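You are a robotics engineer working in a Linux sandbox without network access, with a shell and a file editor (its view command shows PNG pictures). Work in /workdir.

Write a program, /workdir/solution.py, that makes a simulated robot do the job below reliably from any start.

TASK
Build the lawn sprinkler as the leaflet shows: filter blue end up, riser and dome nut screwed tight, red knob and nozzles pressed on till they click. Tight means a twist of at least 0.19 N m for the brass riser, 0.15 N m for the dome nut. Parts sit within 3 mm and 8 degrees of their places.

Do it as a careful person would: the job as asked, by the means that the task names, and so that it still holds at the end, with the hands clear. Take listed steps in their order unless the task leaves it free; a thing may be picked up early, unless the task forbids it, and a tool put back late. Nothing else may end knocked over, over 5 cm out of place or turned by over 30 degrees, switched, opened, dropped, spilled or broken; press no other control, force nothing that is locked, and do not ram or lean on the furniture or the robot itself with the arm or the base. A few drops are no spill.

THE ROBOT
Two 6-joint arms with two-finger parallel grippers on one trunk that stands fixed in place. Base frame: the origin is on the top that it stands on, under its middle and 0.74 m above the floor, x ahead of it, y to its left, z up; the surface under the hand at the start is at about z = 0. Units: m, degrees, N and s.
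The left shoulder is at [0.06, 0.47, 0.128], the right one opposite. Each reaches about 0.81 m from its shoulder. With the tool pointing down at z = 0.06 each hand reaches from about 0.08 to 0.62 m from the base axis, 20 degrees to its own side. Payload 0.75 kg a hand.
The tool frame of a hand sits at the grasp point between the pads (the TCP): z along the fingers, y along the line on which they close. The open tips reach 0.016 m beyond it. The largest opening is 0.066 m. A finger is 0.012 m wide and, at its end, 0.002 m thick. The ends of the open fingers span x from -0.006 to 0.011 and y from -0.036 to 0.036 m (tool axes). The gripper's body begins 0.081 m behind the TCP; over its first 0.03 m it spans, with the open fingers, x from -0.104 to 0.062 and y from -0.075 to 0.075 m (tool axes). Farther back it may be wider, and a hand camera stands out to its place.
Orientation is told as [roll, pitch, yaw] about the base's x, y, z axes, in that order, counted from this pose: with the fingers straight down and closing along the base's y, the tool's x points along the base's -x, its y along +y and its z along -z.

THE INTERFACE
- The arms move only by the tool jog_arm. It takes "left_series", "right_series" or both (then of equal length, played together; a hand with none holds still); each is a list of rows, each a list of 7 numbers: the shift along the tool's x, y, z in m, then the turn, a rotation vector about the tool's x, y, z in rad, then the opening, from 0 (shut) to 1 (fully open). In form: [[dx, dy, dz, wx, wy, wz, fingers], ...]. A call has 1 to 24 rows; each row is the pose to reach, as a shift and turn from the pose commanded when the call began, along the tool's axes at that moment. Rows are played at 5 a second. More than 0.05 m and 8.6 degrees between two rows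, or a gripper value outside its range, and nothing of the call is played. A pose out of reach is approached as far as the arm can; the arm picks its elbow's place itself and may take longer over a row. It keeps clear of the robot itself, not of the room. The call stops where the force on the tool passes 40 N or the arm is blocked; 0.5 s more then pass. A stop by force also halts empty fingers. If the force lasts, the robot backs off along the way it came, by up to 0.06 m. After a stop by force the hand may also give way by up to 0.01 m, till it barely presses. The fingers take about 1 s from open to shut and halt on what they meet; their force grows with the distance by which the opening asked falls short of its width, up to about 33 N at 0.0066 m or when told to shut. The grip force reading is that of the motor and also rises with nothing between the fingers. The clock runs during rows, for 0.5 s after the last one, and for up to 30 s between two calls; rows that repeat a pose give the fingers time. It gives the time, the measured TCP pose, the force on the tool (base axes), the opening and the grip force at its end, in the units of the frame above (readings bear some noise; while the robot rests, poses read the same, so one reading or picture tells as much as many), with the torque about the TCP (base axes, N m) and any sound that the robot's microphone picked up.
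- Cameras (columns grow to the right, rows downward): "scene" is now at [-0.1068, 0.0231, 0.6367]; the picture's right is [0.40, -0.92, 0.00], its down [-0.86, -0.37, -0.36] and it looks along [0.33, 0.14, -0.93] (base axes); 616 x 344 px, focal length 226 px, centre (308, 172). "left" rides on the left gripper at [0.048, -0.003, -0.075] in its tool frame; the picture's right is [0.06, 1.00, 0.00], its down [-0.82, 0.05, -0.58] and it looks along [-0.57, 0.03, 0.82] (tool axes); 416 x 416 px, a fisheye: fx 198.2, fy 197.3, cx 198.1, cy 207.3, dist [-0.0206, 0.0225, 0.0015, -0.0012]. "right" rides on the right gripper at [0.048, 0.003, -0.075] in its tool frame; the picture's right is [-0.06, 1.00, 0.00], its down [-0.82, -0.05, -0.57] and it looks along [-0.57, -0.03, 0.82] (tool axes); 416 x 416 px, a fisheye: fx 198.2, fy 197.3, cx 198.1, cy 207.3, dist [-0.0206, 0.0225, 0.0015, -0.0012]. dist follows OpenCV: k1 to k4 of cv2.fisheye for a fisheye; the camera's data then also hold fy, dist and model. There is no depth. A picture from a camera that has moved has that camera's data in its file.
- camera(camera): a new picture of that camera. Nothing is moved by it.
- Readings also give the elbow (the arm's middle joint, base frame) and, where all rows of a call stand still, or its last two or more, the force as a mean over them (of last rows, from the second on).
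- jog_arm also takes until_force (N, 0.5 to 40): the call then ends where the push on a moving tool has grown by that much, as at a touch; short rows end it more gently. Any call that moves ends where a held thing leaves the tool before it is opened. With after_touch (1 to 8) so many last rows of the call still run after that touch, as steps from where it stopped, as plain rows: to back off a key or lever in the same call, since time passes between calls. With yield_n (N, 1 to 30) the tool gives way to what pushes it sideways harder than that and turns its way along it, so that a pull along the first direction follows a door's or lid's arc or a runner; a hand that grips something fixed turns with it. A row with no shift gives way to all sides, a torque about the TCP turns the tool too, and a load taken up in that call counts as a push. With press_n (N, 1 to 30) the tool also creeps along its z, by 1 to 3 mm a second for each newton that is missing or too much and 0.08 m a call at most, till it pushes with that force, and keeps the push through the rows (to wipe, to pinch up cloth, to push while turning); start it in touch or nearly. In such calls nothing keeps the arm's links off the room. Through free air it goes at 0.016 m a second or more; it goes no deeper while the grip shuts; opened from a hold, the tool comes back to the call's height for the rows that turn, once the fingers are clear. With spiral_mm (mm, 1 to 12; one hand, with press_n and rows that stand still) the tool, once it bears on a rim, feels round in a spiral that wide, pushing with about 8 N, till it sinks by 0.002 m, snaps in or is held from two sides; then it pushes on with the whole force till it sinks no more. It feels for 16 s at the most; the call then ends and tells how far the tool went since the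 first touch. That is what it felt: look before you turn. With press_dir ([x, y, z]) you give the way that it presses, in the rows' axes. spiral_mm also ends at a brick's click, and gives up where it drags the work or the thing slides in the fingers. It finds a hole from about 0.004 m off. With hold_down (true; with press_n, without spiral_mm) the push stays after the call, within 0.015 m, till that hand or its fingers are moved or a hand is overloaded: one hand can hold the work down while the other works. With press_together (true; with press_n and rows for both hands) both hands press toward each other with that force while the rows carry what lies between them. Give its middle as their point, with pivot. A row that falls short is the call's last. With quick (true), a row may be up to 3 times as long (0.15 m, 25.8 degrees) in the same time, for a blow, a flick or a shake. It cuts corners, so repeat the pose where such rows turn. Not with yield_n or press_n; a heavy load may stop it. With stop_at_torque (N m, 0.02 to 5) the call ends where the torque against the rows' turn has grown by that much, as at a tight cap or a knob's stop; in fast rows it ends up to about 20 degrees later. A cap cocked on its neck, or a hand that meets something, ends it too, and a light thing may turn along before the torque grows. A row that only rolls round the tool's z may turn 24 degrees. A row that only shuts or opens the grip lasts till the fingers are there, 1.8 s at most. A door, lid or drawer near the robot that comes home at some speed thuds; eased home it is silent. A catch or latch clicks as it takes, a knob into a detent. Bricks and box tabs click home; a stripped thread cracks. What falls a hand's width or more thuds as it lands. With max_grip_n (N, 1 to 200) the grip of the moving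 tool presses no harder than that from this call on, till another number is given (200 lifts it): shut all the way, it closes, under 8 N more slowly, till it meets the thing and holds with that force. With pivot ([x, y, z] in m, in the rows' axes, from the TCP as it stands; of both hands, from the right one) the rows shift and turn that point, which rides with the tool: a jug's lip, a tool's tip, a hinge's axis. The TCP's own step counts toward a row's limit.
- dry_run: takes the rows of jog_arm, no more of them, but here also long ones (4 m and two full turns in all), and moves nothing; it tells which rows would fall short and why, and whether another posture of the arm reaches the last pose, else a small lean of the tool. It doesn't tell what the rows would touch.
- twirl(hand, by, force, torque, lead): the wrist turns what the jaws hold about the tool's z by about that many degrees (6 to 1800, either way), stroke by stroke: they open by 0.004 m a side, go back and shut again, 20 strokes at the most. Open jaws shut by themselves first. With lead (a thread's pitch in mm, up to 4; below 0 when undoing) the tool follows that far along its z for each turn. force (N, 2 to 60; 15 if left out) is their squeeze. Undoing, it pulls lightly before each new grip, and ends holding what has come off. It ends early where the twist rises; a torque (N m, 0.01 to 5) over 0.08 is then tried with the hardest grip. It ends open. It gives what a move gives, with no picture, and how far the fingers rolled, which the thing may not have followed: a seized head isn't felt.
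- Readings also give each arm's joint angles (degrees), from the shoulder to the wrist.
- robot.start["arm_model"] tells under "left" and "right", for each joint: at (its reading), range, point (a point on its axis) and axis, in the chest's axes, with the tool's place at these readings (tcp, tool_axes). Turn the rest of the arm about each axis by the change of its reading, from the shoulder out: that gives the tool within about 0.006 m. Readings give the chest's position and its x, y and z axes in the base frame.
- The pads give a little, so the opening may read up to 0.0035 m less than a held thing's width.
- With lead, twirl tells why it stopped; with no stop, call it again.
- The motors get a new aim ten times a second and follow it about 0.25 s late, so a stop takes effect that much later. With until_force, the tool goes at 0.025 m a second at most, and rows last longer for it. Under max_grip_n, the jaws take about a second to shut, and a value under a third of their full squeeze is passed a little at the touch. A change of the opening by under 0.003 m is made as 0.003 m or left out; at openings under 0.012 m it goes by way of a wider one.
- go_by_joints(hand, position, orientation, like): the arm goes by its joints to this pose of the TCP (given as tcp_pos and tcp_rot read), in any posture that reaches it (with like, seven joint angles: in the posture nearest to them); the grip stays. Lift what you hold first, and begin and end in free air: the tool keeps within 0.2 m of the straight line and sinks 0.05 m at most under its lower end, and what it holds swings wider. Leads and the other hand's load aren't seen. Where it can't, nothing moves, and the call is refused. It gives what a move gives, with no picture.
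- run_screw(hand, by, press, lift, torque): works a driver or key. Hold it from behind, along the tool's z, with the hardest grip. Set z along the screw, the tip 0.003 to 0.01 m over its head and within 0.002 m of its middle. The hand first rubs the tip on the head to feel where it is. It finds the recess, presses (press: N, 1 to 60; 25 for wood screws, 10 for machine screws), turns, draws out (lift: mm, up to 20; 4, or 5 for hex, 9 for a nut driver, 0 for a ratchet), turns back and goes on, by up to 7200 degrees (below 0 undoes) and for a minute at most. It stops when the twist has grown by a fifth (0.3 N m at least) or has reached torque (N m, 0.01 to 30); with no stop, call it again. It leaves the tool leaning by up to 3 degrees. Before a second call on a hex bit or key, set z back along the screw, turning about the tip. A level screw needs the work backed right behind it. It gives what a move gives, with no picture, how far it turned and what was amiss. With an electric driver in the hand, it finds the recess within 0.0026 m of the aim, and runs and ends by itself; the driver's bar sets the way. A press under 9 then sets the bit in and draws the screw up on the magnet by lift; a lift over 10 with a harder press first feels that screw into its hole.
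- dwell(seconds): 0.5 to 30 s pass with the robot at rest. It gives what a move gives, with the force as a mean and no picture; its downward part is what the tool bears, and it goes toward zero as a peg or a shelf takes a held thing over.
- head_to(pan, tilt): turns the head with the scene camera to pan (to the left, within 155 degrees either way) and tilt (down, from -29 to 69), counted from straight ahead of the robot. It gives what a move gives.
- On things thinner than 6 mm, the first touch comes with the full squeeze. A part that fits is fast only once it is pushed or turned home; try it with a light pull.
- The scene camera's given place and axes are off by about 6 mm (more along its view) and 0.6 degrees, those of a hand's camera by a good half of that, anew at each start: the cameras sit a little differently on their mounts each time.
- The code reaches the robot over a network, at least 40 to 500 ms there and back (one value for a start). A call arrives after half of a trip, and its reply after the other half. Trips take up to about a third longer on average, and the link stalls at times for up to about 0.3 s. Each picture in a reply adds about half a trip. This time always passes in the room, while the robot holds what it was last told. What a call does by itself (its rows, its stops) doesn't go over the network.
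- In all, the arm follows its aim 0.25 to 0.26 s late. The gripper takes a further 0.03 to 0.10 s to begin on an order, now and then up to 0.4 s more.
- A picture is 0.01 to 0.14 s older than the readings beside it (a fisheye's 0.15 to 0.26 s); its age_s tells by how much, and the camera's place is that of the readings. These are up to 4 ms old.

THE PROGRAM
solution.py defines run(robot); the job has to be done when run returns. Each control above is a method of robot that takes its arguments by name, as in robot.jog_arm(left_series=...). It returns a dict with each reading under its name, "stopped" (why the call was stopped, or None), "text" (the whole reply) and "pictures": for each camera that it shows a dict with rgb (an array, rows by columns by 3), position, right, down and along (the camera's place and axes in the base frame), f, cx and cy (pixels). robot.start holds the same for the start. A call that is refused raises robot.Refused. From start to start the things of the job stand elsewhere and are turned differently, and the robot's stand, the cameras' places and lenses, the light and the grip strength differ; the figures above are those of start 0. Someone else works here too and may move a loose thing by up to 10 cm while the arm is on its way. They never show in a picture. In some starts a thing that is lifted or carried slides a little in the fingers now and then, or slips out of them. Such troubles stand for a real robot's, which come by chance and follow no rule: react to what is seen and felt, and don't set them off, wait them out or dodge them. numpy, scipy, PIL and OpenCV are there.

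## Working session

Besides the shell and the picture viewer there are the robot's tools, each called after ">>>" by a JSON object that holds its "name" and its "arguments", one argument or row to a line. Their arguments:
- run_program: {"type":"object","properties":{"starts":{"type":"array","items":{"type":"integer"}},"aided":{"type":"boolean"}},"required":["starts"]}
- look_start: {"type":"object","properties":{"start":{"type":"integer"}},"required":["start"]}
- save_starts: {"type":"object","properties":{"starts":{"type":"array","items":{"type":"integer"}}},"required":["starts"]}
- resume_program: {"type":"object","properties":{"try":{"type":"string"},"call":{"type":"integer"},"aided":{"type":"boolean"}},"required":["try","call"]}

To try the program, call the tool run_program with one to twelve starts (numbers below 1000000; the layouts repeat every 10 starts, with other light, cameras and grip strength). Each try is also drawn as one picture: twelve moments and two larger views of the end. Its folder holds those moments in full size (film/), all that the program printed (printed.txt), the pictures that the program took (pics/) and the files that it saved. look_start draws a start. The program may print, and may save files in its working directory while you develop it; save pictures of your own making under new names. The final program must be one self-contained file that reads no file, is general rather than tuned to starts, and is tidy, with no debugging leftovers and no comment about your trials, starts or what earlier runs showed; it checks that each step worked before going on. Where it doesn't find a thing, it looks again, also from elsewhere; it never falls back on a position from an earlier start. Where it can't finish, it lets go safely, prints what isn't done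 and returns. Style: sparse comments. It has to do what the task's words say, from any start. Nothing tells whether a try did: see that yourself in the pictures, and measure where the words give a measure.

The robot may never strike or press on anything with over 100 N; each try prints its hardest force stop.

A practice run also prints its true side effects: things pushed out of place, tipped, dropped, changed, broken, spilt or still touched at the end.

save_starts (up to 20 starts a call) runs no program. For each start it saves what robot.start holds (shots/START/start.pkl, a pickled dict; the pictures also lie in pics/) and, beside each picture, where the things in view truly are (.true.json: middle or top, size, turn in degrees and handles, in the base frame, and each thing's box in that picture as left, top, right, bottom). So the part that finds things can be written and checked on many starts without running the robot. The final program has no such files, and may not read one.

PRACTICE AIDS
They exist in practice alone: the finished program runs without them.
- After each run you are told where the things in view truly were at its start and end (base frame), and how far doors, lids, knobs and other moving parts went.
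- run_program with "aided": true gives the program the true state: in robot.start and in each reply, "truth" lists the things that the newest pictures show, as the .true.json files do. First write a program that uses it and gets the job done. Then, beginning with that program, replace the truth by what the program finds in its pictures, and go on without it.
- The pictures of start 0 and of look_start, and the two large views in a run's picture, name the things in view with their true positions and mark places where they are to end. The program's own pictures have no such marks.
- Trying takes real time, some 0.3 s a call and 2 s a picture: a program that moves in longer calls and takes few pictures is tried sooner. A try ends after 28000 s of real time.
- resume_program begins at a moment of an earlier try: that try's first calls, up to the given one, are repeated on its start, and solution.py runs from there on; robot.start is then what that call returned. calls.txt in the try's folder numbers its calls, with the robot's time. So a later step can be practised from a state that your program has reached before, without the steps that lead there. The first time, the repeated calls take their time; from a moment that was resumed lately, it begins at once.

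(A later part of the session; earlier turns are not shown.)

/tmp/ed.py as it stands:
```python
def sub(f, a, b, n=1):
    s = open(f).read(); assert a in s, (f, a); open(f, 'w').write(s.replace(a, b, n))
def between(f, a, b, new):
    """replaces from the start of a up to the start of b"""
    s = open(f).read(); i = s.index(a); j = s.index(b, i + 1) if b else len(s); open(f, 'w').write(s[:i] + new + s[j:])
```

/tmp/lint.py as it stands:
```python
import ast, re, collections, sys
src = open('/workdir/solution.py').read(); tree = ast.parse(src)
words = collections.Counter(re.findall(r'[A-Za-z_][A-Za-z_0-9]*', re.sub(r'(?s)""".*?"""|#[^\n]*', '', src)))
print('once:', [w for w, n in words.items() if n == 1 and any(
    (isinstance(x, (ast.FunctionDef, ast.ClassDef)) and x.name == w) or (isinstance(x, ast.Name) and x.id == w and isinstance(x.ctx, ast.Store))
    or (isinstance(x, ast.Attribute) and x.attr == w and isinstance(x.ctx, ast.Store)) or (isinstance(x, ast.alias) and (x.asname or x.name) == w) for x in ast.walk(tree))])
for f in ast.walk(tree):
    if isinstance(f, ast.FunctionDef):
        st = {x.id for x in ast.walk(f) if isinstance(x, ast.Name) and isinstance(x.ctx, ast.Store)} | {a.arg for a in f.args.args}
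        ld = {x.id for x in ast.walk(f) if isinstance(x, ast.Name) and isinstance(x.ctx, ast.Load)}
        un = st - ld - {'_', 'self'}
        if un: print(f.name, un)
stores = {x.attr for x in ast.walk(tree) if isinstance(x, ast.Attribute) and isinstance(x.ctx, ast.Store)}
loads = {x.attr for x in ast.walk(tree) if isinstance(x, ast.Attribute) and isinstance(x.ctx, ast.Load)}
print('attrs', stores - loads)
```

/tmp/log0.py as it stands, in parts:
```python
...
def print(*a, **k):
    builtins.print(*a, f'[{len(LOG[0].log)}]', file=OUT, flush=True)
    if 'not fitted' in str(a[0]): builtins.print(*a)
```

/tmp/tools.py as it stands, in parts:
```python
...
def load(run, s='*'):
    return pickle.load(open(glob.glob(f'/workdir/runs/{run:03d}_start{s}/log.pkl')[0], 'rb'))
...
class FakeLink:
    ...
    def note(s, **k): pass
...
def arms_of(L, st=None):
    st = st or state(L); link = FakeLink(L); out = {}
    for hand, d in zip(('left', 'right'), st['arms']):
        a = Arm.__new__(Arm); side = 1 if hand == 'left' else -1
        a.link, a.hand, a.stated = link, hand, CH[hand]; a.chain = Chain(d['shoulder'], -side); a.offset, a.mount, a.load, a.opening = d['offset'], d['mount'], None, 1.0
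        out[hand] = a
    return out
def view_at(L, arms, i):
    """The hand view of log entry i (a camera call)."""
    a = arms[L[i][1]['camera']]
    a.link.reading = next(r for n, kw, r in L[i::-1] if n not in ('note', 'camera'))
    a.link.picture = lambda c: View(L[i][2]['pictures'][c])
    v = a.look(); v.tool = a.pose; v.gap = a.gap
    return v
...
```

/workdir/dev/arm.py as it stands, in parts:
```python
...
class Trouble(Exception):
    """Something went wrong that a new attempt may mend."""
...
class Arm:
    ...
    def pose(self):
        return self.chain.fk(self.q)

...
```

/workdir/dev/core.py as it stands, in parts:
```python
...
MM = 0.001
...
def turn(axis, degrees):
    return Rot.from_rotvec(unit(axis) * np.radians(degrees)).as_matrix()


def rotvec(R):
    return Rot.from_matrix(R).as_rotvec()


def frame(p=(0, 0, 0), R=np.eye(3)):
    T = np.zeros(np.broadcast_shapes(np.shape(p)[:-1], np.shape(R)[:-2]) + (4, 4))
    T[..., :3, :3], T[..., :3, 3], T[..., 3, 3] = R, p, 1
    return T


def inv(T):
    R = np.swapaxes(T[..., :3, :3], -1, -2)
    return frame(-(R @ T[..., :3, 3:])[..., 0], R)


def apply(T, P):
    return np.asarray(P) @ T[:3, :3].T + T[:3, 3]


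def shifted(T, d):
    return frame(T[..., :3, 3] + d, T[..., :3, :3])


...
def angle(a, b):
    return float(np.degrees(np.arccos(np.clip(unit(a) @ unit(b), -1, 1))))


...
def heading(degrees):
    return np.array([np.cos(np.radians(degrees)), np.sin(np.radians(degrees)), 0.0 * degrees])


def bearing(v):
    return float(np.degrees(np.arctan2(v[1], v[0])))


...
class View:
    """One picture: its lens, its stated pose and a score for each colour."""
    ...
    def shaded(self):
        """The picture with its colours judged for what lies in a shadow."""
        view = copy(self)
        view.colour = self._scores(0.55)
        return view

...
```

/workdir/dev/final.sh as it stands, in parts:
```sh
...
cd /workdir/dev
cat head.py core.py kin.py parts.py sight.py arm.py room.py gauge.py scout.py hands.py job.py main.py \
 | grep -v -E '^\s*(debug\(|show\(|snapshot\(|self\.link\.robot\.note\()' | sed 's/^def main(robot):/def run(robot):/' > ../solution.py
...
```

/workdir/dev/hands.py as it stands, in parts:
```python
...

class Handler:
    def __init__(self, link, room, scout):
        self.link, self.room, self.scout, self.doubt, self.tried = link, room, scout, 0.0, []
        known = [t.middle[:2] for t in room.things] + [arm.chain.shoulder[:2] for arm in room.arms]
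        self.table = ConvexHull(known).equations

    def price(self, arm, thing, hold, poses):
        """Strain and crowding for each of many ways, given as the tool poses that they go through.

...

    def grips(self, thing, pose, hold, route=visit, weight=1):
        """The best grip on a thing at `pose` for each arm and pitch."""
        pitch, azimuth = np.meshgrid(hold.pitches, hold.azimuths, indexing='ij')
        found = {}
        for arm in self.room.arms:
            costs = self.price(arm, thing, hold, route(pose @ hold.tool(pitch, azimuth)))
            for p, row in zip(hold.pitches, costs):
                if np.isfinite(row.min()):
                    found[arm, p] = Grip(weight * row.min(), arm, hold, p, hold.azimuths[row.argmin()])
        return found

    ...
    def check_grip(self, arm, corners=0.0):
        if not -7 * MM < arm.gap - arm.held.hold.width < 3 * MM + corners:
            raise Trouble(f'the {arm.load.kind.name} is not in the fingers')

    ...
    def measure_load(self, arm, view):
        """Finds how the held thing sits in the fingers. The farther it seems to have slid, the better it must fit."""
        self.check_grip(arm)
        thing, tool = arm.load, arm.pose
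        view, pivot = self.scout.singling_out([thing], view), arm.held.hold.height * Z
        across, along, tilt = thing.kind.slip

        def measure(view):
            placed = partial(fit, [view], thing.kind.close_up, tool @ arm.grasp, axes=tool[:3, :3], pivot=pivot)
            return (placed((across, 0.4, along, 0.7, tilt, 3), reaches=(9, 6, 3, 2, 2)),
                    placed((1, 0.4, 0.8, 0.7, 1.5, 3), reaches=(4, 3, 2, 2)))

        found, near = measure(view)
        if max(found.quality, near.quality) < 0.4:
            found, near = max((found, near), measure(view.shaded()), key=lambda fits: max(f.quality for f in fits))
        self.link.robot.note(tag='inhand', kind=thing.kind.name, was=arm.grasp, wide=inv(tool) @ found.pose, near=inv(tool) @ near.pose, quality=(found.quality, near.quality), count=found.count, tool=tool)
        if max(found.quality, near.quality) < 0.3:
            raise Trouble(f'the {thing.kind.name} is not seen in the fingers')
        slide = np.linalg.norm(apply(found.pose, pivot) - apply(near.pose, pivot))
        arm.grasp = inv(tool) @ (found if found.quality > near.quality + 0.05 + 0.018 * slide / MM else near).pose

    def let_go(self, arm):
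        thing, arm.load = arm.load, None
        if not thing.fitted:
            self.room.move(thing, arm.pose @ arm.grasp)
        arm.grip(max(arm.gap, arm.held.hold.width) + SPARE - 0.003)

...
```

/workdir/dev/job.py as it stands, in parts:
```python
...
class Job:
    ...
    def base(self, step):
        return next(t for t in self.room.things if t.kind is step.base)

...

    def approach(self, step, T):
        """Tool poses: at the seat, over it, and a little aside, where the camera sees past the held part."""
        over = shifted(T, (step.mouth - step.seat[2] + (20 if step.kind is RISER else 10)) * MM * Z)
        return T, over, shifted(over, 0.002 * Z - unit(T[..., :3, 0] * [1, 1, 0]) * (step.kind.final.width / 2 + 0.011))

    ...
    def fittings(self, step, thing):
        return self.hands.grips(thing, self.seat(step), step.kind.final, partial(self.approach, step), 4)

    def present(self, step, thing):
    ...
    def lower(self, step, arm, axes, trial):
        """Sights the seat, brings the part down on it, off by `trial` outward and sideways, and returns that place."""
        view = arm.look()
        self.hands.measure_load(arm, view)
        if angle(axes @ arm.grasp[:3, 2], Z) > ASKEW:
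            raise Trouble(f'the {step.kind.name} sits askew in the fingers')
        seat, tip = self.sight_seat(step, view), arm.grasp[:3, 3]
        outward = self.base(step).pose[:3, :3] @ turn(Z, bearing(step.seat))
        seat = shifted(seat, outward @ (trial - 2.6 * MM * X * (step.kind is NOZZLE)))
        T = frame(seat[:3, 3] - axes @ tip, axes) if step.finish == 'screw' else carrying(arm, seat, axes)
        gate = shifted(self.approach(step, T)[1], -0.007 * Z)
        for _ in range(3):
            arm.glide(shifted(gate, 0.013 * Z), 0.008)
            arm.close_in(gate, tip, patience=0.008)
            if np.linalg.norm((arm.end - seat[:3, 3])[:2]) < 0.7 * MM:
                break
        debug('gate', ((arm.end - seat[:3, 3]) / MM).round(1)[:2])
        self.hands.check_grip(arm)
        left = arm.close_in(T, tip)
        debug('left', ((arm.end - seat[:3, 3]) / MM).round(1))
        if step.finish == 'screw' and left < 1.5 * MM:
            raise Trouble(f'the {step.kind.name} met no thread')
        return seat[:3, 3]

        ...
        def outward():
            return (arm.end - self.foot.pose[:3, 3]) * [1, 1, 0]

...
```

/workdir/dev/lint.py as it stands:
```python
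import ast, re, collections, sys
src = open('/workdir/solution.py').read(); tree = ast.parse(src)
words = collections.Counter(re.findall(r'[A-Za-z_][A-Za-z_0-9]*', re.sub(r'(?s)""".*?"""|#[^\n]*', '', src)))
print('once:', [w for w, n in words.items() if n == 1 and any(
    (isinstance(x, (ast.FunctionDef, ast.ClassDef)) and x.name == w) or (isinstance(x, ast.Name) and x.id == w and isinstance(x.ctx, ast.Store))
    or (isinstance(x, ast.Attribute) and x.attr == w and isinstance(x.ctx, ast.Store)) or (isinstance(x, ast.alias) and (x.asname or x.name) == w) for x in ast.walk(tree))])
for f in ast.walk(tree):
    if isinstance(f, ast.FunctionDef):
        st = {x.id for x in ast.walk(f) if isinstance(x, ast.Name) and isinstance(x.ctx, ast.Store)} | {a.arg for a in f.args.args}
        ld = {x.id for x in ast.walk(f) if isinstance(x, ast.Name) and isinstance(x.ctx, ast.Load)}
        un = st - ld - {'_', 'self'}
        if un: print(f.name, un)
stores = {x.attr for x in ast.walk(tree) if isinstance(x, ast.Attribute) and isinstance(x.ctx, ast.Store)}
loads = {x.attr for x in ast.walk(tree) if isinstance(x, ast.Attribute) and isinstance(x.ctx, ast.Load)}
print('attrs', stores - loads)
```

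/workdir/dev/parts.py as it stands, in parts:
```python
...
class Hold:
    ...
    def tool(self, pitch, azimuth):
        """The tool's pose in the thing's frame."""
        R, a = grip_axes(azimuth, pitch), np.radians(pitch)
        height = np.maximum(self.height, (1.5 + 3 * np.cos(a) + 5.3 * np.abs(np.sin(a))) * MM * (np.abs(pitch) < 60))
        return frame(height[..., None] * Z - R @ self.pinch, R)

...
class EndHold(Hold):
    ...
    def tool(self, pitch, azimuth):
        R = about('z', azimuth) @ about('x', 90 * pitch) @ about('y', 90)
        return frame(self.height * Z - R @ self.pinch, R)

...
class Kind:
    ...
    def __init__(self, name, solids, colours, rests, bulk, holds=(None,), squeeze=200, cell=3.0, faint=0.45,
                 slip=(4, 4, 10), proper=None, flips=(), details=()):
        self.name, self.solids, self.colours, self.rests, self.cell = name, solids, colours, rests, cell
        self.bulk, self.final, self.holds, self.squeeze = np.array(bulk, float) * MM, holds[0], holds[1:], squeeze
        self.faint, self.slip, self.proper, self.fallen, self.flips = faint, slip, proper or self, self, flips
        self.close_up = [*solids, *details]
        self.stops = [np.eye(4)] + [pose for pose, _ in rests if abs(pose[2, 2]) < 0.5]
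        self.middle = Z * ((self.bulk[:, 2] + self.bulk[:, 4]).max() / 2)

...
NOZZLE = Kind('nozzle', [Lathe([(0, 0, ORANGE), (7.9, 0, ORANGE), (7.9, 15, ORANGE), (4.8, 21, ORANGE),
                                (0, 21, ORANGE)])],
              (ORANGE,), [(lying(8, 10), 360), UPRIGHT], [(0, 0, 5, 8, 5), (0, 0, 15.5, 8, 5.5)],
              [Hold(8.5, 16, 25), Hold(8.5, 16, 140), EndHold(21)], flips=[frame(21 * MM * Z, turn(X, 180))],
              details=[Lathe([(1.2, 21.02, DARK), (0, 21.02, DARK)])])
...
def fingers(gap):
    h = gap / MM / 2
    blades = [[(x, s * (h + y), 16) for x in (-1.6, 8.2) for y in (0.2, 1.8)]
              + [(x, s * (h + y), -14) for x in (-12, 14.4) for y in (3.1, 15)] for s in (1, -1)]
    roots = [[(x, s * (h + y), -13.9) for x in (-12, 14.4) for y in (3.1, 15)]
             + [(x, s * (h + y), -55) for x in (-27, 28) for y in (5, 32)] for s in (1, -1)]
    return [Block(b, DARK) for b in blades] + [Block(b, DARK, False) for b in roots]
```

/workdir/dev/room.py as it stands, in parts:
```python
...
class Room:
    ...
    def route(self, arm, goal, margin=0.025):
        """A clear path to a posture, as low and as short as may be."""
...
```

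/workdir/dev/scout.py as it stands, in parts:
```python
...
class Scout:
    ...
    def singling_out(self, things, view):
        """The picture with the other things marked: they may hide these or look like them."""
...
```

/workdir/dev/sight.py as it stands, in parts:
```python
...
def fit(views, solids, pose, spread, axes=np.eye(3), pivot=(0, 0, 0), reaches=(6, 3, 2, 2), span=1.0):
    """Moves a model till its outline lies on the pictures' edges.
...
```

```bash
cd /workdir/dev; export PYTHONPATH=$PYTHONPATH:.; python3 - <<'E'
from ed import *
sub('hands.py', """    def grips(self, thing, pose, hold, route=visit, weight=1):
        \"\"\"The best grip on a thing at `pose` for each arm and pitch.\"\"\"
""", """    def grips(self, thing, pose, hold, route=visit, weight=1, bias=0):
        \"\"\"The best grip on a thing at `pose` for each arm and pitch; `bias` is a cost for each azimuth.\"\"\"
""")
sub('hands.py', "costs = self.price(arm, thing, hold, route(pose @ hold.tool(pitch, azimuth)))\n", "costs = self.price(arm, thing, hold, route(pose @ hold.tool(pitch, azimuth))) + bias\n")
sub('job.py', """        return self.hands.grips(thing, self.seat(step), step.kind.final, partial(self.approach, step), 4)
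""", """        \"\"\"The grips that can fit a part. Jaws that close along the spoke keep a barb from swivelling its nozzle.\"\"\"
        hold = step.kind.final
        across = (step.kind is NOZZLE) * (self.outward(step)[:, 0] @ heading(hold.azimuths)) ** 2
        return self.hands.grips(thing, self.seat(step), hold, partial(self.approach, step), 4, 0.6 * across)
""")
sub('job.py', """    def approach(self, step, T):""", """    def outward(self, step):
        return self.base(step).pose[:3, :3] @ turn(Z, bearing(step.seat))

    def approach(self, step, T):""")
sub('job.py', """        outward = self.base(step).pose[:3, :3] @ turn(Z, bearing(step.seat))
        seat = shifted(seat, outward @ (trial""", """        seat = shifted(seat, self.outward(step) @ (trial""")
between('hands.py', "        def measure(view):\n", "        found, near = measure(view)\n", """        def measure(view):
            placed = partial(fit, [view], thing.kind.close_up, axes=tool[:3, :3], pivot=pivot)
            point = apply(arm.grasp, pivot)
            wide = [placed(tool @ frame(point, turn(Y, swivel)) @ shifted(arm.grasp, -point),
                           (across, 0.4, along, 0.7, tilt, 3), reaches=(9, 6, 3, 2, 2)) for swivel in thing.kind.swivels]
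            return (max(wide, key=lambda f: f.quality - 0.1 * (f is not wide[0])),
                    placed(tool @ arm.grasp, (1, 0.4, 0.8, 0.7, 1.5, 3), reaches=(4, 3, 2, 2)))

""")
sub('parts.py', "slip=(4, 4, 10), proper=None, flips=(), details=()):", "slip=(4, 4, 10), proper=None, flips=(), details=()):")
sub('parts.py', "        self.close_up = [*solids, *details]\n", "        self.close_up, self.swivels = [*solids, *details], (0, -30, 30) if details else (0,)\n")
E
sed -n '/def measure_load/,/def let_go/p' hands.py; sed -n 88,97p parts.py; cat ed.py
```

```text
    def measure_load(self, arm, view):
        """Finds how the held thing sits in the fingers. The farther it seems to have slid, the better it must fit."""
        self.check_grip(arm)
        thing, tool = arm.load, arm.pose
        view, pivot = self.scout.singling_out([thing], view), arm.held.hold.height * Z
        across, along, tilt = thing.kind.slip

        def measure(view):
            placed = partial(fit, [view], thing.kind.close_up, axes=tool[:3, :3], pivot=pivot)
            point = apply(arm.grasp, pivot)
            wide = [placed(tool @ frame(point, turn(Y, swivel)) @ shifted(arm.grasp, -point),
                           (across, 0.4, along, 0.7, tilt, 3), reaches=(9, 6, 3, 2, 2)) for swivel in thing.kind.swivels]
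            return (max(wide, key=lambda f: f.quality - 0.1 * (f is not wide[0])),
                    placed(tool @ arm.grasp, (1, 0.4, 0.8, 0.7, 1.5, 3), reaches=(4, 3, 2, 2)))

        found, near = measure(view)
        if max(found.quality, near.quality) < 0.4:
            found, near = max((found, near), measure(view.shaded()), key=lambda fits: max(f.quality for f in fits))
        self.link.robot.note(tag='inhand', kind=thing.kind.name, was=arm.grasp, wide=inv(tool) @ found.pose, near=inv(tool) @ near.pose, quality=(found.quality, near.quality), count=found.count, tool=tool)
        if max(found.quality, near.quality) < 0.3:
            raise Trouble(f'the {thing.kind.name} is not seen in the fingers')
        slide = np.linalg.norm(apply(found.pose, pivot) - apply(near.pose, pivot))
        arm.grasp = inv(tool) @ (found if found.quality > near.quality + 0.05 + 0.018 * slide / MM else near).pose

    def let_go(self, arm):


class Kind:
    """A sort of thing. Its frame has z along its axis, from the lower end; sizes are in mm.

    `bulk` lists cylinders (x, y, z, radius, half height) that fill it. It is fitted in the first of its `holds` and
    moved about in the others. `slip` is how far it may be seen to shift in the fingers: across, along and in degrees.
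    `flips` are the turns that hardly change its outline, `details` solids too small to be seen but in the fingers.
    Once it has been handled, it is looked for as its `fallen` kind. `wobble` is how far it may tilt where it lies."""

def sub(f, a, b, n=1):
    s = open(f).read(); assert a in s, (f, a); open(f, 'w').write(s.replace(a, b, n))
def between(f, a, b, new):
    """replaces from the start of a up to the start of b"""
    s = open(f).read(); i = s.index(a); j = s.index(b, i + 1) if b else len(s); open(f, 'w').write(s[:i] + new + s[j:])
```

```bash
cd /workdir/dev; export PYTHONPATH=$PYTHONPATH:.; python3 - <<'E'
from ed import *
between('hands.py', "    def measure_load(self, arm, view):", "    def let_go(self, arm):", '''    def measure_load(self, arm, view):
        self.check_grip(arm)
        view = self.scout.singling_out([arm.load], view)
        found = sight_load(arm, view)
        if found.quality < 0.4:
            found = max(found, sight_load(arm, view.shaded()), key=lambda f: f.quality)
        self.link.robot.note(tag='inhand', kind=arm.load.kind.name, was=arm.grasp, wide=inv(arm.pose) @ found.pose, near=inv(arm.pose) @ found.pose, quality=(found.quality, found.quality), count=found.count, tool=arm.pose, height=arm.held.hold.height)
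        if found.quality < 0.3:
            raise Trouble(f'the {arm.load.kind.name} is not seen in the fingers')
        arm.grasp = inv(arm.pose) @ found.pose

''')
sub('hands.py', "class Handler:", '''def sight_load(arm, view):
    """How the held thing sits in the fingers. The farther it seems to have slid, the better it must fit."""
    kind, tool, pivot = arm.load.kind, arm.pose, arm.held.hold.height * Z
    (across, along, tilt), point, lead = kind.slip, apply(arm.grasp, pivot), 0.05
    placed = partial(fit, [view], kind.close_up, axes=tool[:3, :3], pivot=pivot)
    best = near = placed(tool @ arm.grasp, (1, 0.4, 0.8, 0.7, 1.5, 3), reaches=(4, 3, 2, 2))
    for swivel in kind.swivels:
        found = placed(tool @ frame(point, turn(Y, swivel)) @ shifted(arm.grasp, -point),
                       (across, 0.4, along, 0.7, tilt, 3), reaches=(9, 6, 3, 2, 2))
        slide = np.linalg.norm(apply(found.pose, pivot) - apply(near.pose, pivot))
        gain = found.quality - near.quality - 0.018 * slide / MM - abs(swivel) / 500
        if gain > lead:
            best, lead = found, gain
    return best


class Handler:''')
sub('parts.py', "`details` solids too small to be seen but in the fingers.\n", "`details` small solids that show how it has swivelled\n    in the fingers.\n")
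E
cat > c3.py <<'E'
from tools import *
import sys
from types import SimpleNamespace as NS
L = load(60, 166); a = arms_of(L)['left']
d = '/workdir/runs/059_start166/pics/'
for series in ((1061, 1108, 1145, 1183, 1218), (1340, 1383, 1417, 1493, 1532), (1943, 1986, 2022, 2056, 2089), (1671, 1715), (1763, 1806), (1867,), (2201,)):
    grasp = None; out = []
    for name in series:
        name = f'{name}_left'
        pic = json.load(open(d + name + '.json')); pic['rgb'] = cv2.imread(d + name + '.png')[:, :, ::-1]
        v = View(pic); tool = v.pose @ inv(a.mount)
        v.clutter = [(fingers(0.0145), inv(a.mount))]
        if grasp is None:
            g0 = grasp = inv(min((NOZZLE.final.tool(p, NOZZLE.final.azimuths[0]) for p in NOZZLE.final.pitches), key=lambda T: angle((tool @ inv(T))[:3, 2], Z)))
        f = sight_load(NS(load=NS(kind=NOZZLE), pose=tool, held=NS(hold=NOZZLE.final), grasp=grasp), v)
        grasp = inv(tool) @ f.pose
        out.append(f"q{f.quality:.2f} t{np.degrees(rotvec(grasp[:3, :3] @ g0[:3, :3].T))[1]:.0f}")
    print(out)
for run in (55, 56, 60):
    for dd in sorted(glob.glob(f'/workdir/runs/{run:03d}_start*/log.pkl')):
        L = pickle.load(open(dd, 'rb')); arms = arms_of(L); out = []
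        for i, (n, kw, r) in enumerate(L):
            if n == 'camera': cam = i
            if n == 'note' and kw.get('tag') == 'inhand' and kw['kind'] == 'nozzle':
                v = view_at(L, arms, cam)
                h = (inv(kw['was']) @ np.r_[NOZZLE.final.pinch, 1])[2]
                f = sight_load(NS(load=NS(kind=NOZZLE), pose=kw['tool'], held=NS(hold=NS(height=0.0085 if h < 0.0095 else 0.0105)), grasp=kw['was']), v)
                G = inv(kw['tool']) @ f.pose; t = np.degrees(rotvec(G[:3, :3] @ kw['was'][:3, :3].T))[1]
                out.append(f"{t:.0f}" + (f"(q{f.quality:.2f}/{max(kw['quality']):.2f},{cam})" if abs(t) > 9 else ''))
        print(dd[14:26], ' '.join(out))
E
timeout 570 python3 c3.py
```

```text
['q0.79 t-1', 'q0.80 t-27', 'q0.83 t-30', 'q0.90 t-31', 'q0.91 t-34']
['q0.86 t0', 'q0.79 t-30', 'q0.75 t-30', 'q0.59 t-31', 'q0.45 t-38']
['q0.83 t1', 'q0.86 t-27', 'q0.80 t-27', 'q0.86 t-27', 'q0.91 t-27']
['q0.95 t5', 'q0.94 t26']
['q0.90 t6', 'q0.69 t12']
['q0.97 t6']
['q0.84 t1']
055_start130 1 -1 0 1 2 -2 -0 0
055_start132 -1 0 1 -1 2 -0 1 1 -3 -1 -1
055_start133 
055_start134 -0 1 2 2 1 -0 0
055_start135 0 1 0 1 1 1 0 1 0
055_start136 0 -0 0 -0 -1 -0 2 0
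055_start137 1 3 2 1 0 -1 2 0
055_start138 -0 1 1 1 2 -0 1 1
055_start139 1 -0 -0 -0 4 -0 2 0 0
056_start120 1 2 1 1 0 1 2 0
056_start124 1 1 2 1 0 3 1
056_start132 -0 0 1 3 1 2 -0 0
056_start133 1 -0 1 -0 2 -1 0 0
056_start135 0 1 1 1 0 1 -0 1 -0
056_start138 1 2 2 0 -0 0 1 3 0
060_start165 0 2 -0 1 1 0 2 -0 1 -0
060_start166 -1 0 1 0 -0 1 -1 0
```

```bash
cd /workdir/dev; ls; cat final.sh; ./final.sh; python3 lint.py; awk 'length>120' ../solution.py; grep -nE "debug|note\(|truth|snapshot|show\(" ../solution.py; wc ../solution.py; diff final_v5.txt ../solution.py
```

```text
arm.py
arm0.py
b1.py
b2.py
bak10
bak12
bak13
base0.py
c1.py
c2.py
c3.py
carry.py
core.py
corpus.py
dbg.sh
e.py
e1.py
e10.py
e11.py
e12.py
e13.py
e14.py
e15.py
e2.py
e3.py
e4.py
e5.py
e6.py
e7.py
e8.py
e9.py
ed.py
final.sh
final_v2.txt
final_v3.txt
final_v4.txt
final_v5.txt
gauge.py
hands.py
hands_old.py
head.py
ih2.py
inh.py
inhand.pkl
inhlib.py
inhset.py
job.py
job_old.py
jumps.py
kin.py
lagv.py
layouts.pkl
lint.py
log0.py
main.py
mc.py
mc2.py
mc3.py
mc4.py
mc5.py
mk.sh
moved.py
moved2.py
n1.py
n2.py
n3.py
n4.py
n5.py
notes.py
notes2.py
nuts.pkl
nutset.py
nz.py
ov.py
parts.py
pics.py
pics2.py
plan.py
pv.py
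q1.py
q2.py
q3.py
q4.py
q5.py
r1.py
r2.py
r3.py
regress.py
replay.py
resume.py
rf.py
rf2.py
room.py
rt.py
s1.py
scout.py
sight.py
slips.py
span.py
state.py
sum.sh
t1.py
t2.py
tools.py
tr.py
trace.py
why.py
z1.pkl
z1.py
z2.py
#!/bin/bash
cd /workdir/dev
cat head.py core.py kin.py parts.py sight.py arm.py room.py gauge.py scout.py hands.py job.py main.py \
 | grep -v -E '^\s*(debug\(|show\(|snapshot\(|self\.link\.robot\.note\()' | sed 's/^def main(robot):/def run(robot):/' > ../solution.py
cd ..; python3 -c "import solution"; wc solution.py; date
  2341  14067 114192 solution.py
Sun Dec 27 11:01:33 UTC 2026
once: []
contour {'o'}
slip_on {'step', 'seat'}
attrs set()
  2341  14067 114192 ../solution.py
106c106
<         self.colour = self._scores(cv2.GaussianBlur(self.rgb, (0, 0), 0.6))
---
>         self.colour = self._scores(1.0)
118,119c118,125
<     @staticmethod
<     def _scores(rgb):
---
>     def shaded(self):
>         """The picture with its colours judged for what lies in a shadow."""
>         view = copy(self)
>         view.colour = self._scores(0.55)
>         return view
> 
>     def _scores(self, light):
>         rgb = cv2.GaussianBlur(self.rgb, (0, 0), 0.6)
141c147
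<         level = top / (np.median(lit) if len(lit) else 150)
---
>         level = top / (np.median(lit) if len(lit) else 150) / light
541c547,548
<     `flips` are the turns that hardly change its outline, `details` solids too small to be seen but in the fingers.
---
>     `flips` are the turns that hardly change its outline, `details` small solids that show how it has swivelled
>     in the fingers.
551c558
<         self.close_up = [*solids, *details]
---
>         self.close_up, self.swivels = [*solids, *details], (0, -30, 30) if details else (0,)
858a866,869
> class Moved(Trouble):
>     """A thing was seen where the planned grip no longer suits it."""
> 
> 
1464,1465c1475,1476
<         kind, view = thing.kind, self.singling_out([thing], view)
<         for reaches in ((4, 3, 2, 2), (12, 8, 5, 3, 2, 2)):
---
>         kind, plain = thing.kind, self.singling_out([thing], view)
>         for view, reaches in product((plain, plain.shaded()), ((4, 3, 2, 2), (12, 8, 5, 3, 2, 2))):
1607a1619,1634
> def sight_load(arm, view):
>     """How the held thing sits in the fingers. The farther it seems to have slid, the better it must fit."""
>     kind, tool, pivot = arm.load.kind, arm.pose, arm.held.hold.height * Z
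>     (across, along, tilt), point, lead = kind.slip, apply(arm.grasp, pivot), 0.05
>     placed = partial(fit, [view], kind.close_up, axes=tool[:3, :3], pivot=pivot)
>     best = near = placed(tool @ arm.grasp, (1, 0.4, 0.8, 0.7, 1.5, 3), reaches=(4, 3, 2, 2))
>     for swivel in kind.swivels:
>         found = placed(tool @ frame(point, turn(Y, swivel)) @ shifted(arm.grasp, -point),
>                        (across, 0.4, along, 0.7, tilt, 3), reaches=(9, 6, 3, 2, 2))
>         slide = np.linalg.norm(apply(found.pose, pivot) - apply(near.pose, pivot))
>         gain = found.quality - near.quality - 0.018 * slide / MM - abs(swivel) / 500
>         if gain > lead:
>             best, lead = found, gain
>     return best
> 
> 
1627,1628c1654,1655
<     def grips(self, thing, pose, hold, route=visit, weight=1):
<         """The best grip on a thing at `pose` for each arm and pitch."""
---
>     def grips(self, thing, pose, hold, route=visit, weight=1, bias=0):
>         """The best grip on a thing at `pose` for each arm and pitch; `bias` is a cost for each azimuth."""
1632c1659
<             costs = self.price(arm, thing, hold, route(pose @ hold.tool(pitch, azimuth)))
---
>             costs = self.price(arm, thing, hold, route(pose @ hold.tool(pitch, azimuth))) + bias
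1706c1733
<         for _ in range(5):
---
>         for _ in range(7):
1709c1736,1739
<             self.pick(thing, grip)
---
>             try:
>                 self.pick(thing, grip)
>             except Moved:
>                 continue
1804c1834
<                 raise Trouble(f'the {thing.kind.name} has moved')
---
>                 raise Moved(f'the {thing.kind.name} has moved')
1834d1863
<         """Finds how the held thing sits in the fingers. The farther it seems to have slid, the better it must fit."""
1836,1845c1865,1871
<         thing, tool = arm.load, arm.pose
<         view, pivot = self.scout.singling_out([thing], view), arm.held.hold.height * Z
<         across, along, tilt = thing.kind.slip
<         measure = partial(fit, [view], thing.kind.close_up, tool @ arm.grasp, axes=tool[:3, :3], pivot=pivot)
<         found = measure((across, 0.4, along, 0.7, tilt, 3), reaches=(9, 6, 3, 2, 2))
<         near = measure((1, 0.4, 0.8, 0.7, 1.5, 3), reaches=(4, 3, 2, 2))
<         if max(found.quality, near.quality) < 0.3:
<             raise Trouble(f'the {thing.kind.name} is not seen in the fingers')
<         slide = np.linalg.norm(apply(found.pose, pivot) - apply(near.pose, pivot))
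<         arm.grasp = inv(tool) @ (found if found.quality > near.quality + 0.05 + 0.018 * slide / MM else near).pose
---
>         view = self.scout.singling_out([arm.load], view)
>         found = sight_load(arm, view)
>         if found.quality < 0.4:
>             found = max(found, sight_load(arm, view.shaded()), key=lambda f: f.quality)
>         if found.quality < 0.3:
>             raise Trouble(f'the {arm.load.kind.name} is not seen in the fingers')
>         arm.grasp = inv(arm.pose) @ found.pose
1927a1954,1956
>     def outward(self, step):
>         return self.base(step).pose[:3, :3] @ turn(Z, bearing(step.seat))
> 
1992c2021,2024
<         return self.hands.grips(thing, self.seat(step), step.kind.final, partial(self.approach, step), 4)
---
>         """The grips that can fit a part. Jaws that close along the spoke keep a barb from swivelling its nozzle."""
>         hold = step.kind.final
>         across = (step.kind is NOZZLE) * (self.outward(step)[:, 0] @ heading(hold.azimuths)) ** 2
>         return self.hands.grips(thing, self.seat(step), hold, partial(self.approach, step), 4, 0.6 * across)
2011,2012c2043
<         outward = self.base(step).pose[:3, :3] @ turn(Z, bearing(step.seat))
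<         seat = shifted(seat, outward @ (trial - 2.6 * MM * X * (step.kind is NOZZLE)))
---
>         seat = shifted(seat, self.outward(step) @ (trial - 2.6 * MM * X * (step.kind is NOZZLE)))
2203c2234
<             self.hands.doubt = 0.4 * max(0, attempt - 1)
---
>             self.hands.doubt = 0.4 * np.clip(attempt - 1, 0, 5)
2273c2304
<         self.persist(partial(self.fit_part, step, thing), thing, step, 8)
---
>         self.persist(partial(self.fit_part, step, thing), thing, step, 12)
```

```bash
cd /workdir/dev; cp ../solution.py final_v6.txt; mkdir -p bak14; cp core.py kin.py parts.py sight.py arm.py room.py gauge.py scout.py hands.py job.py main.py head.py bak14/
```

```text
(no output)
```

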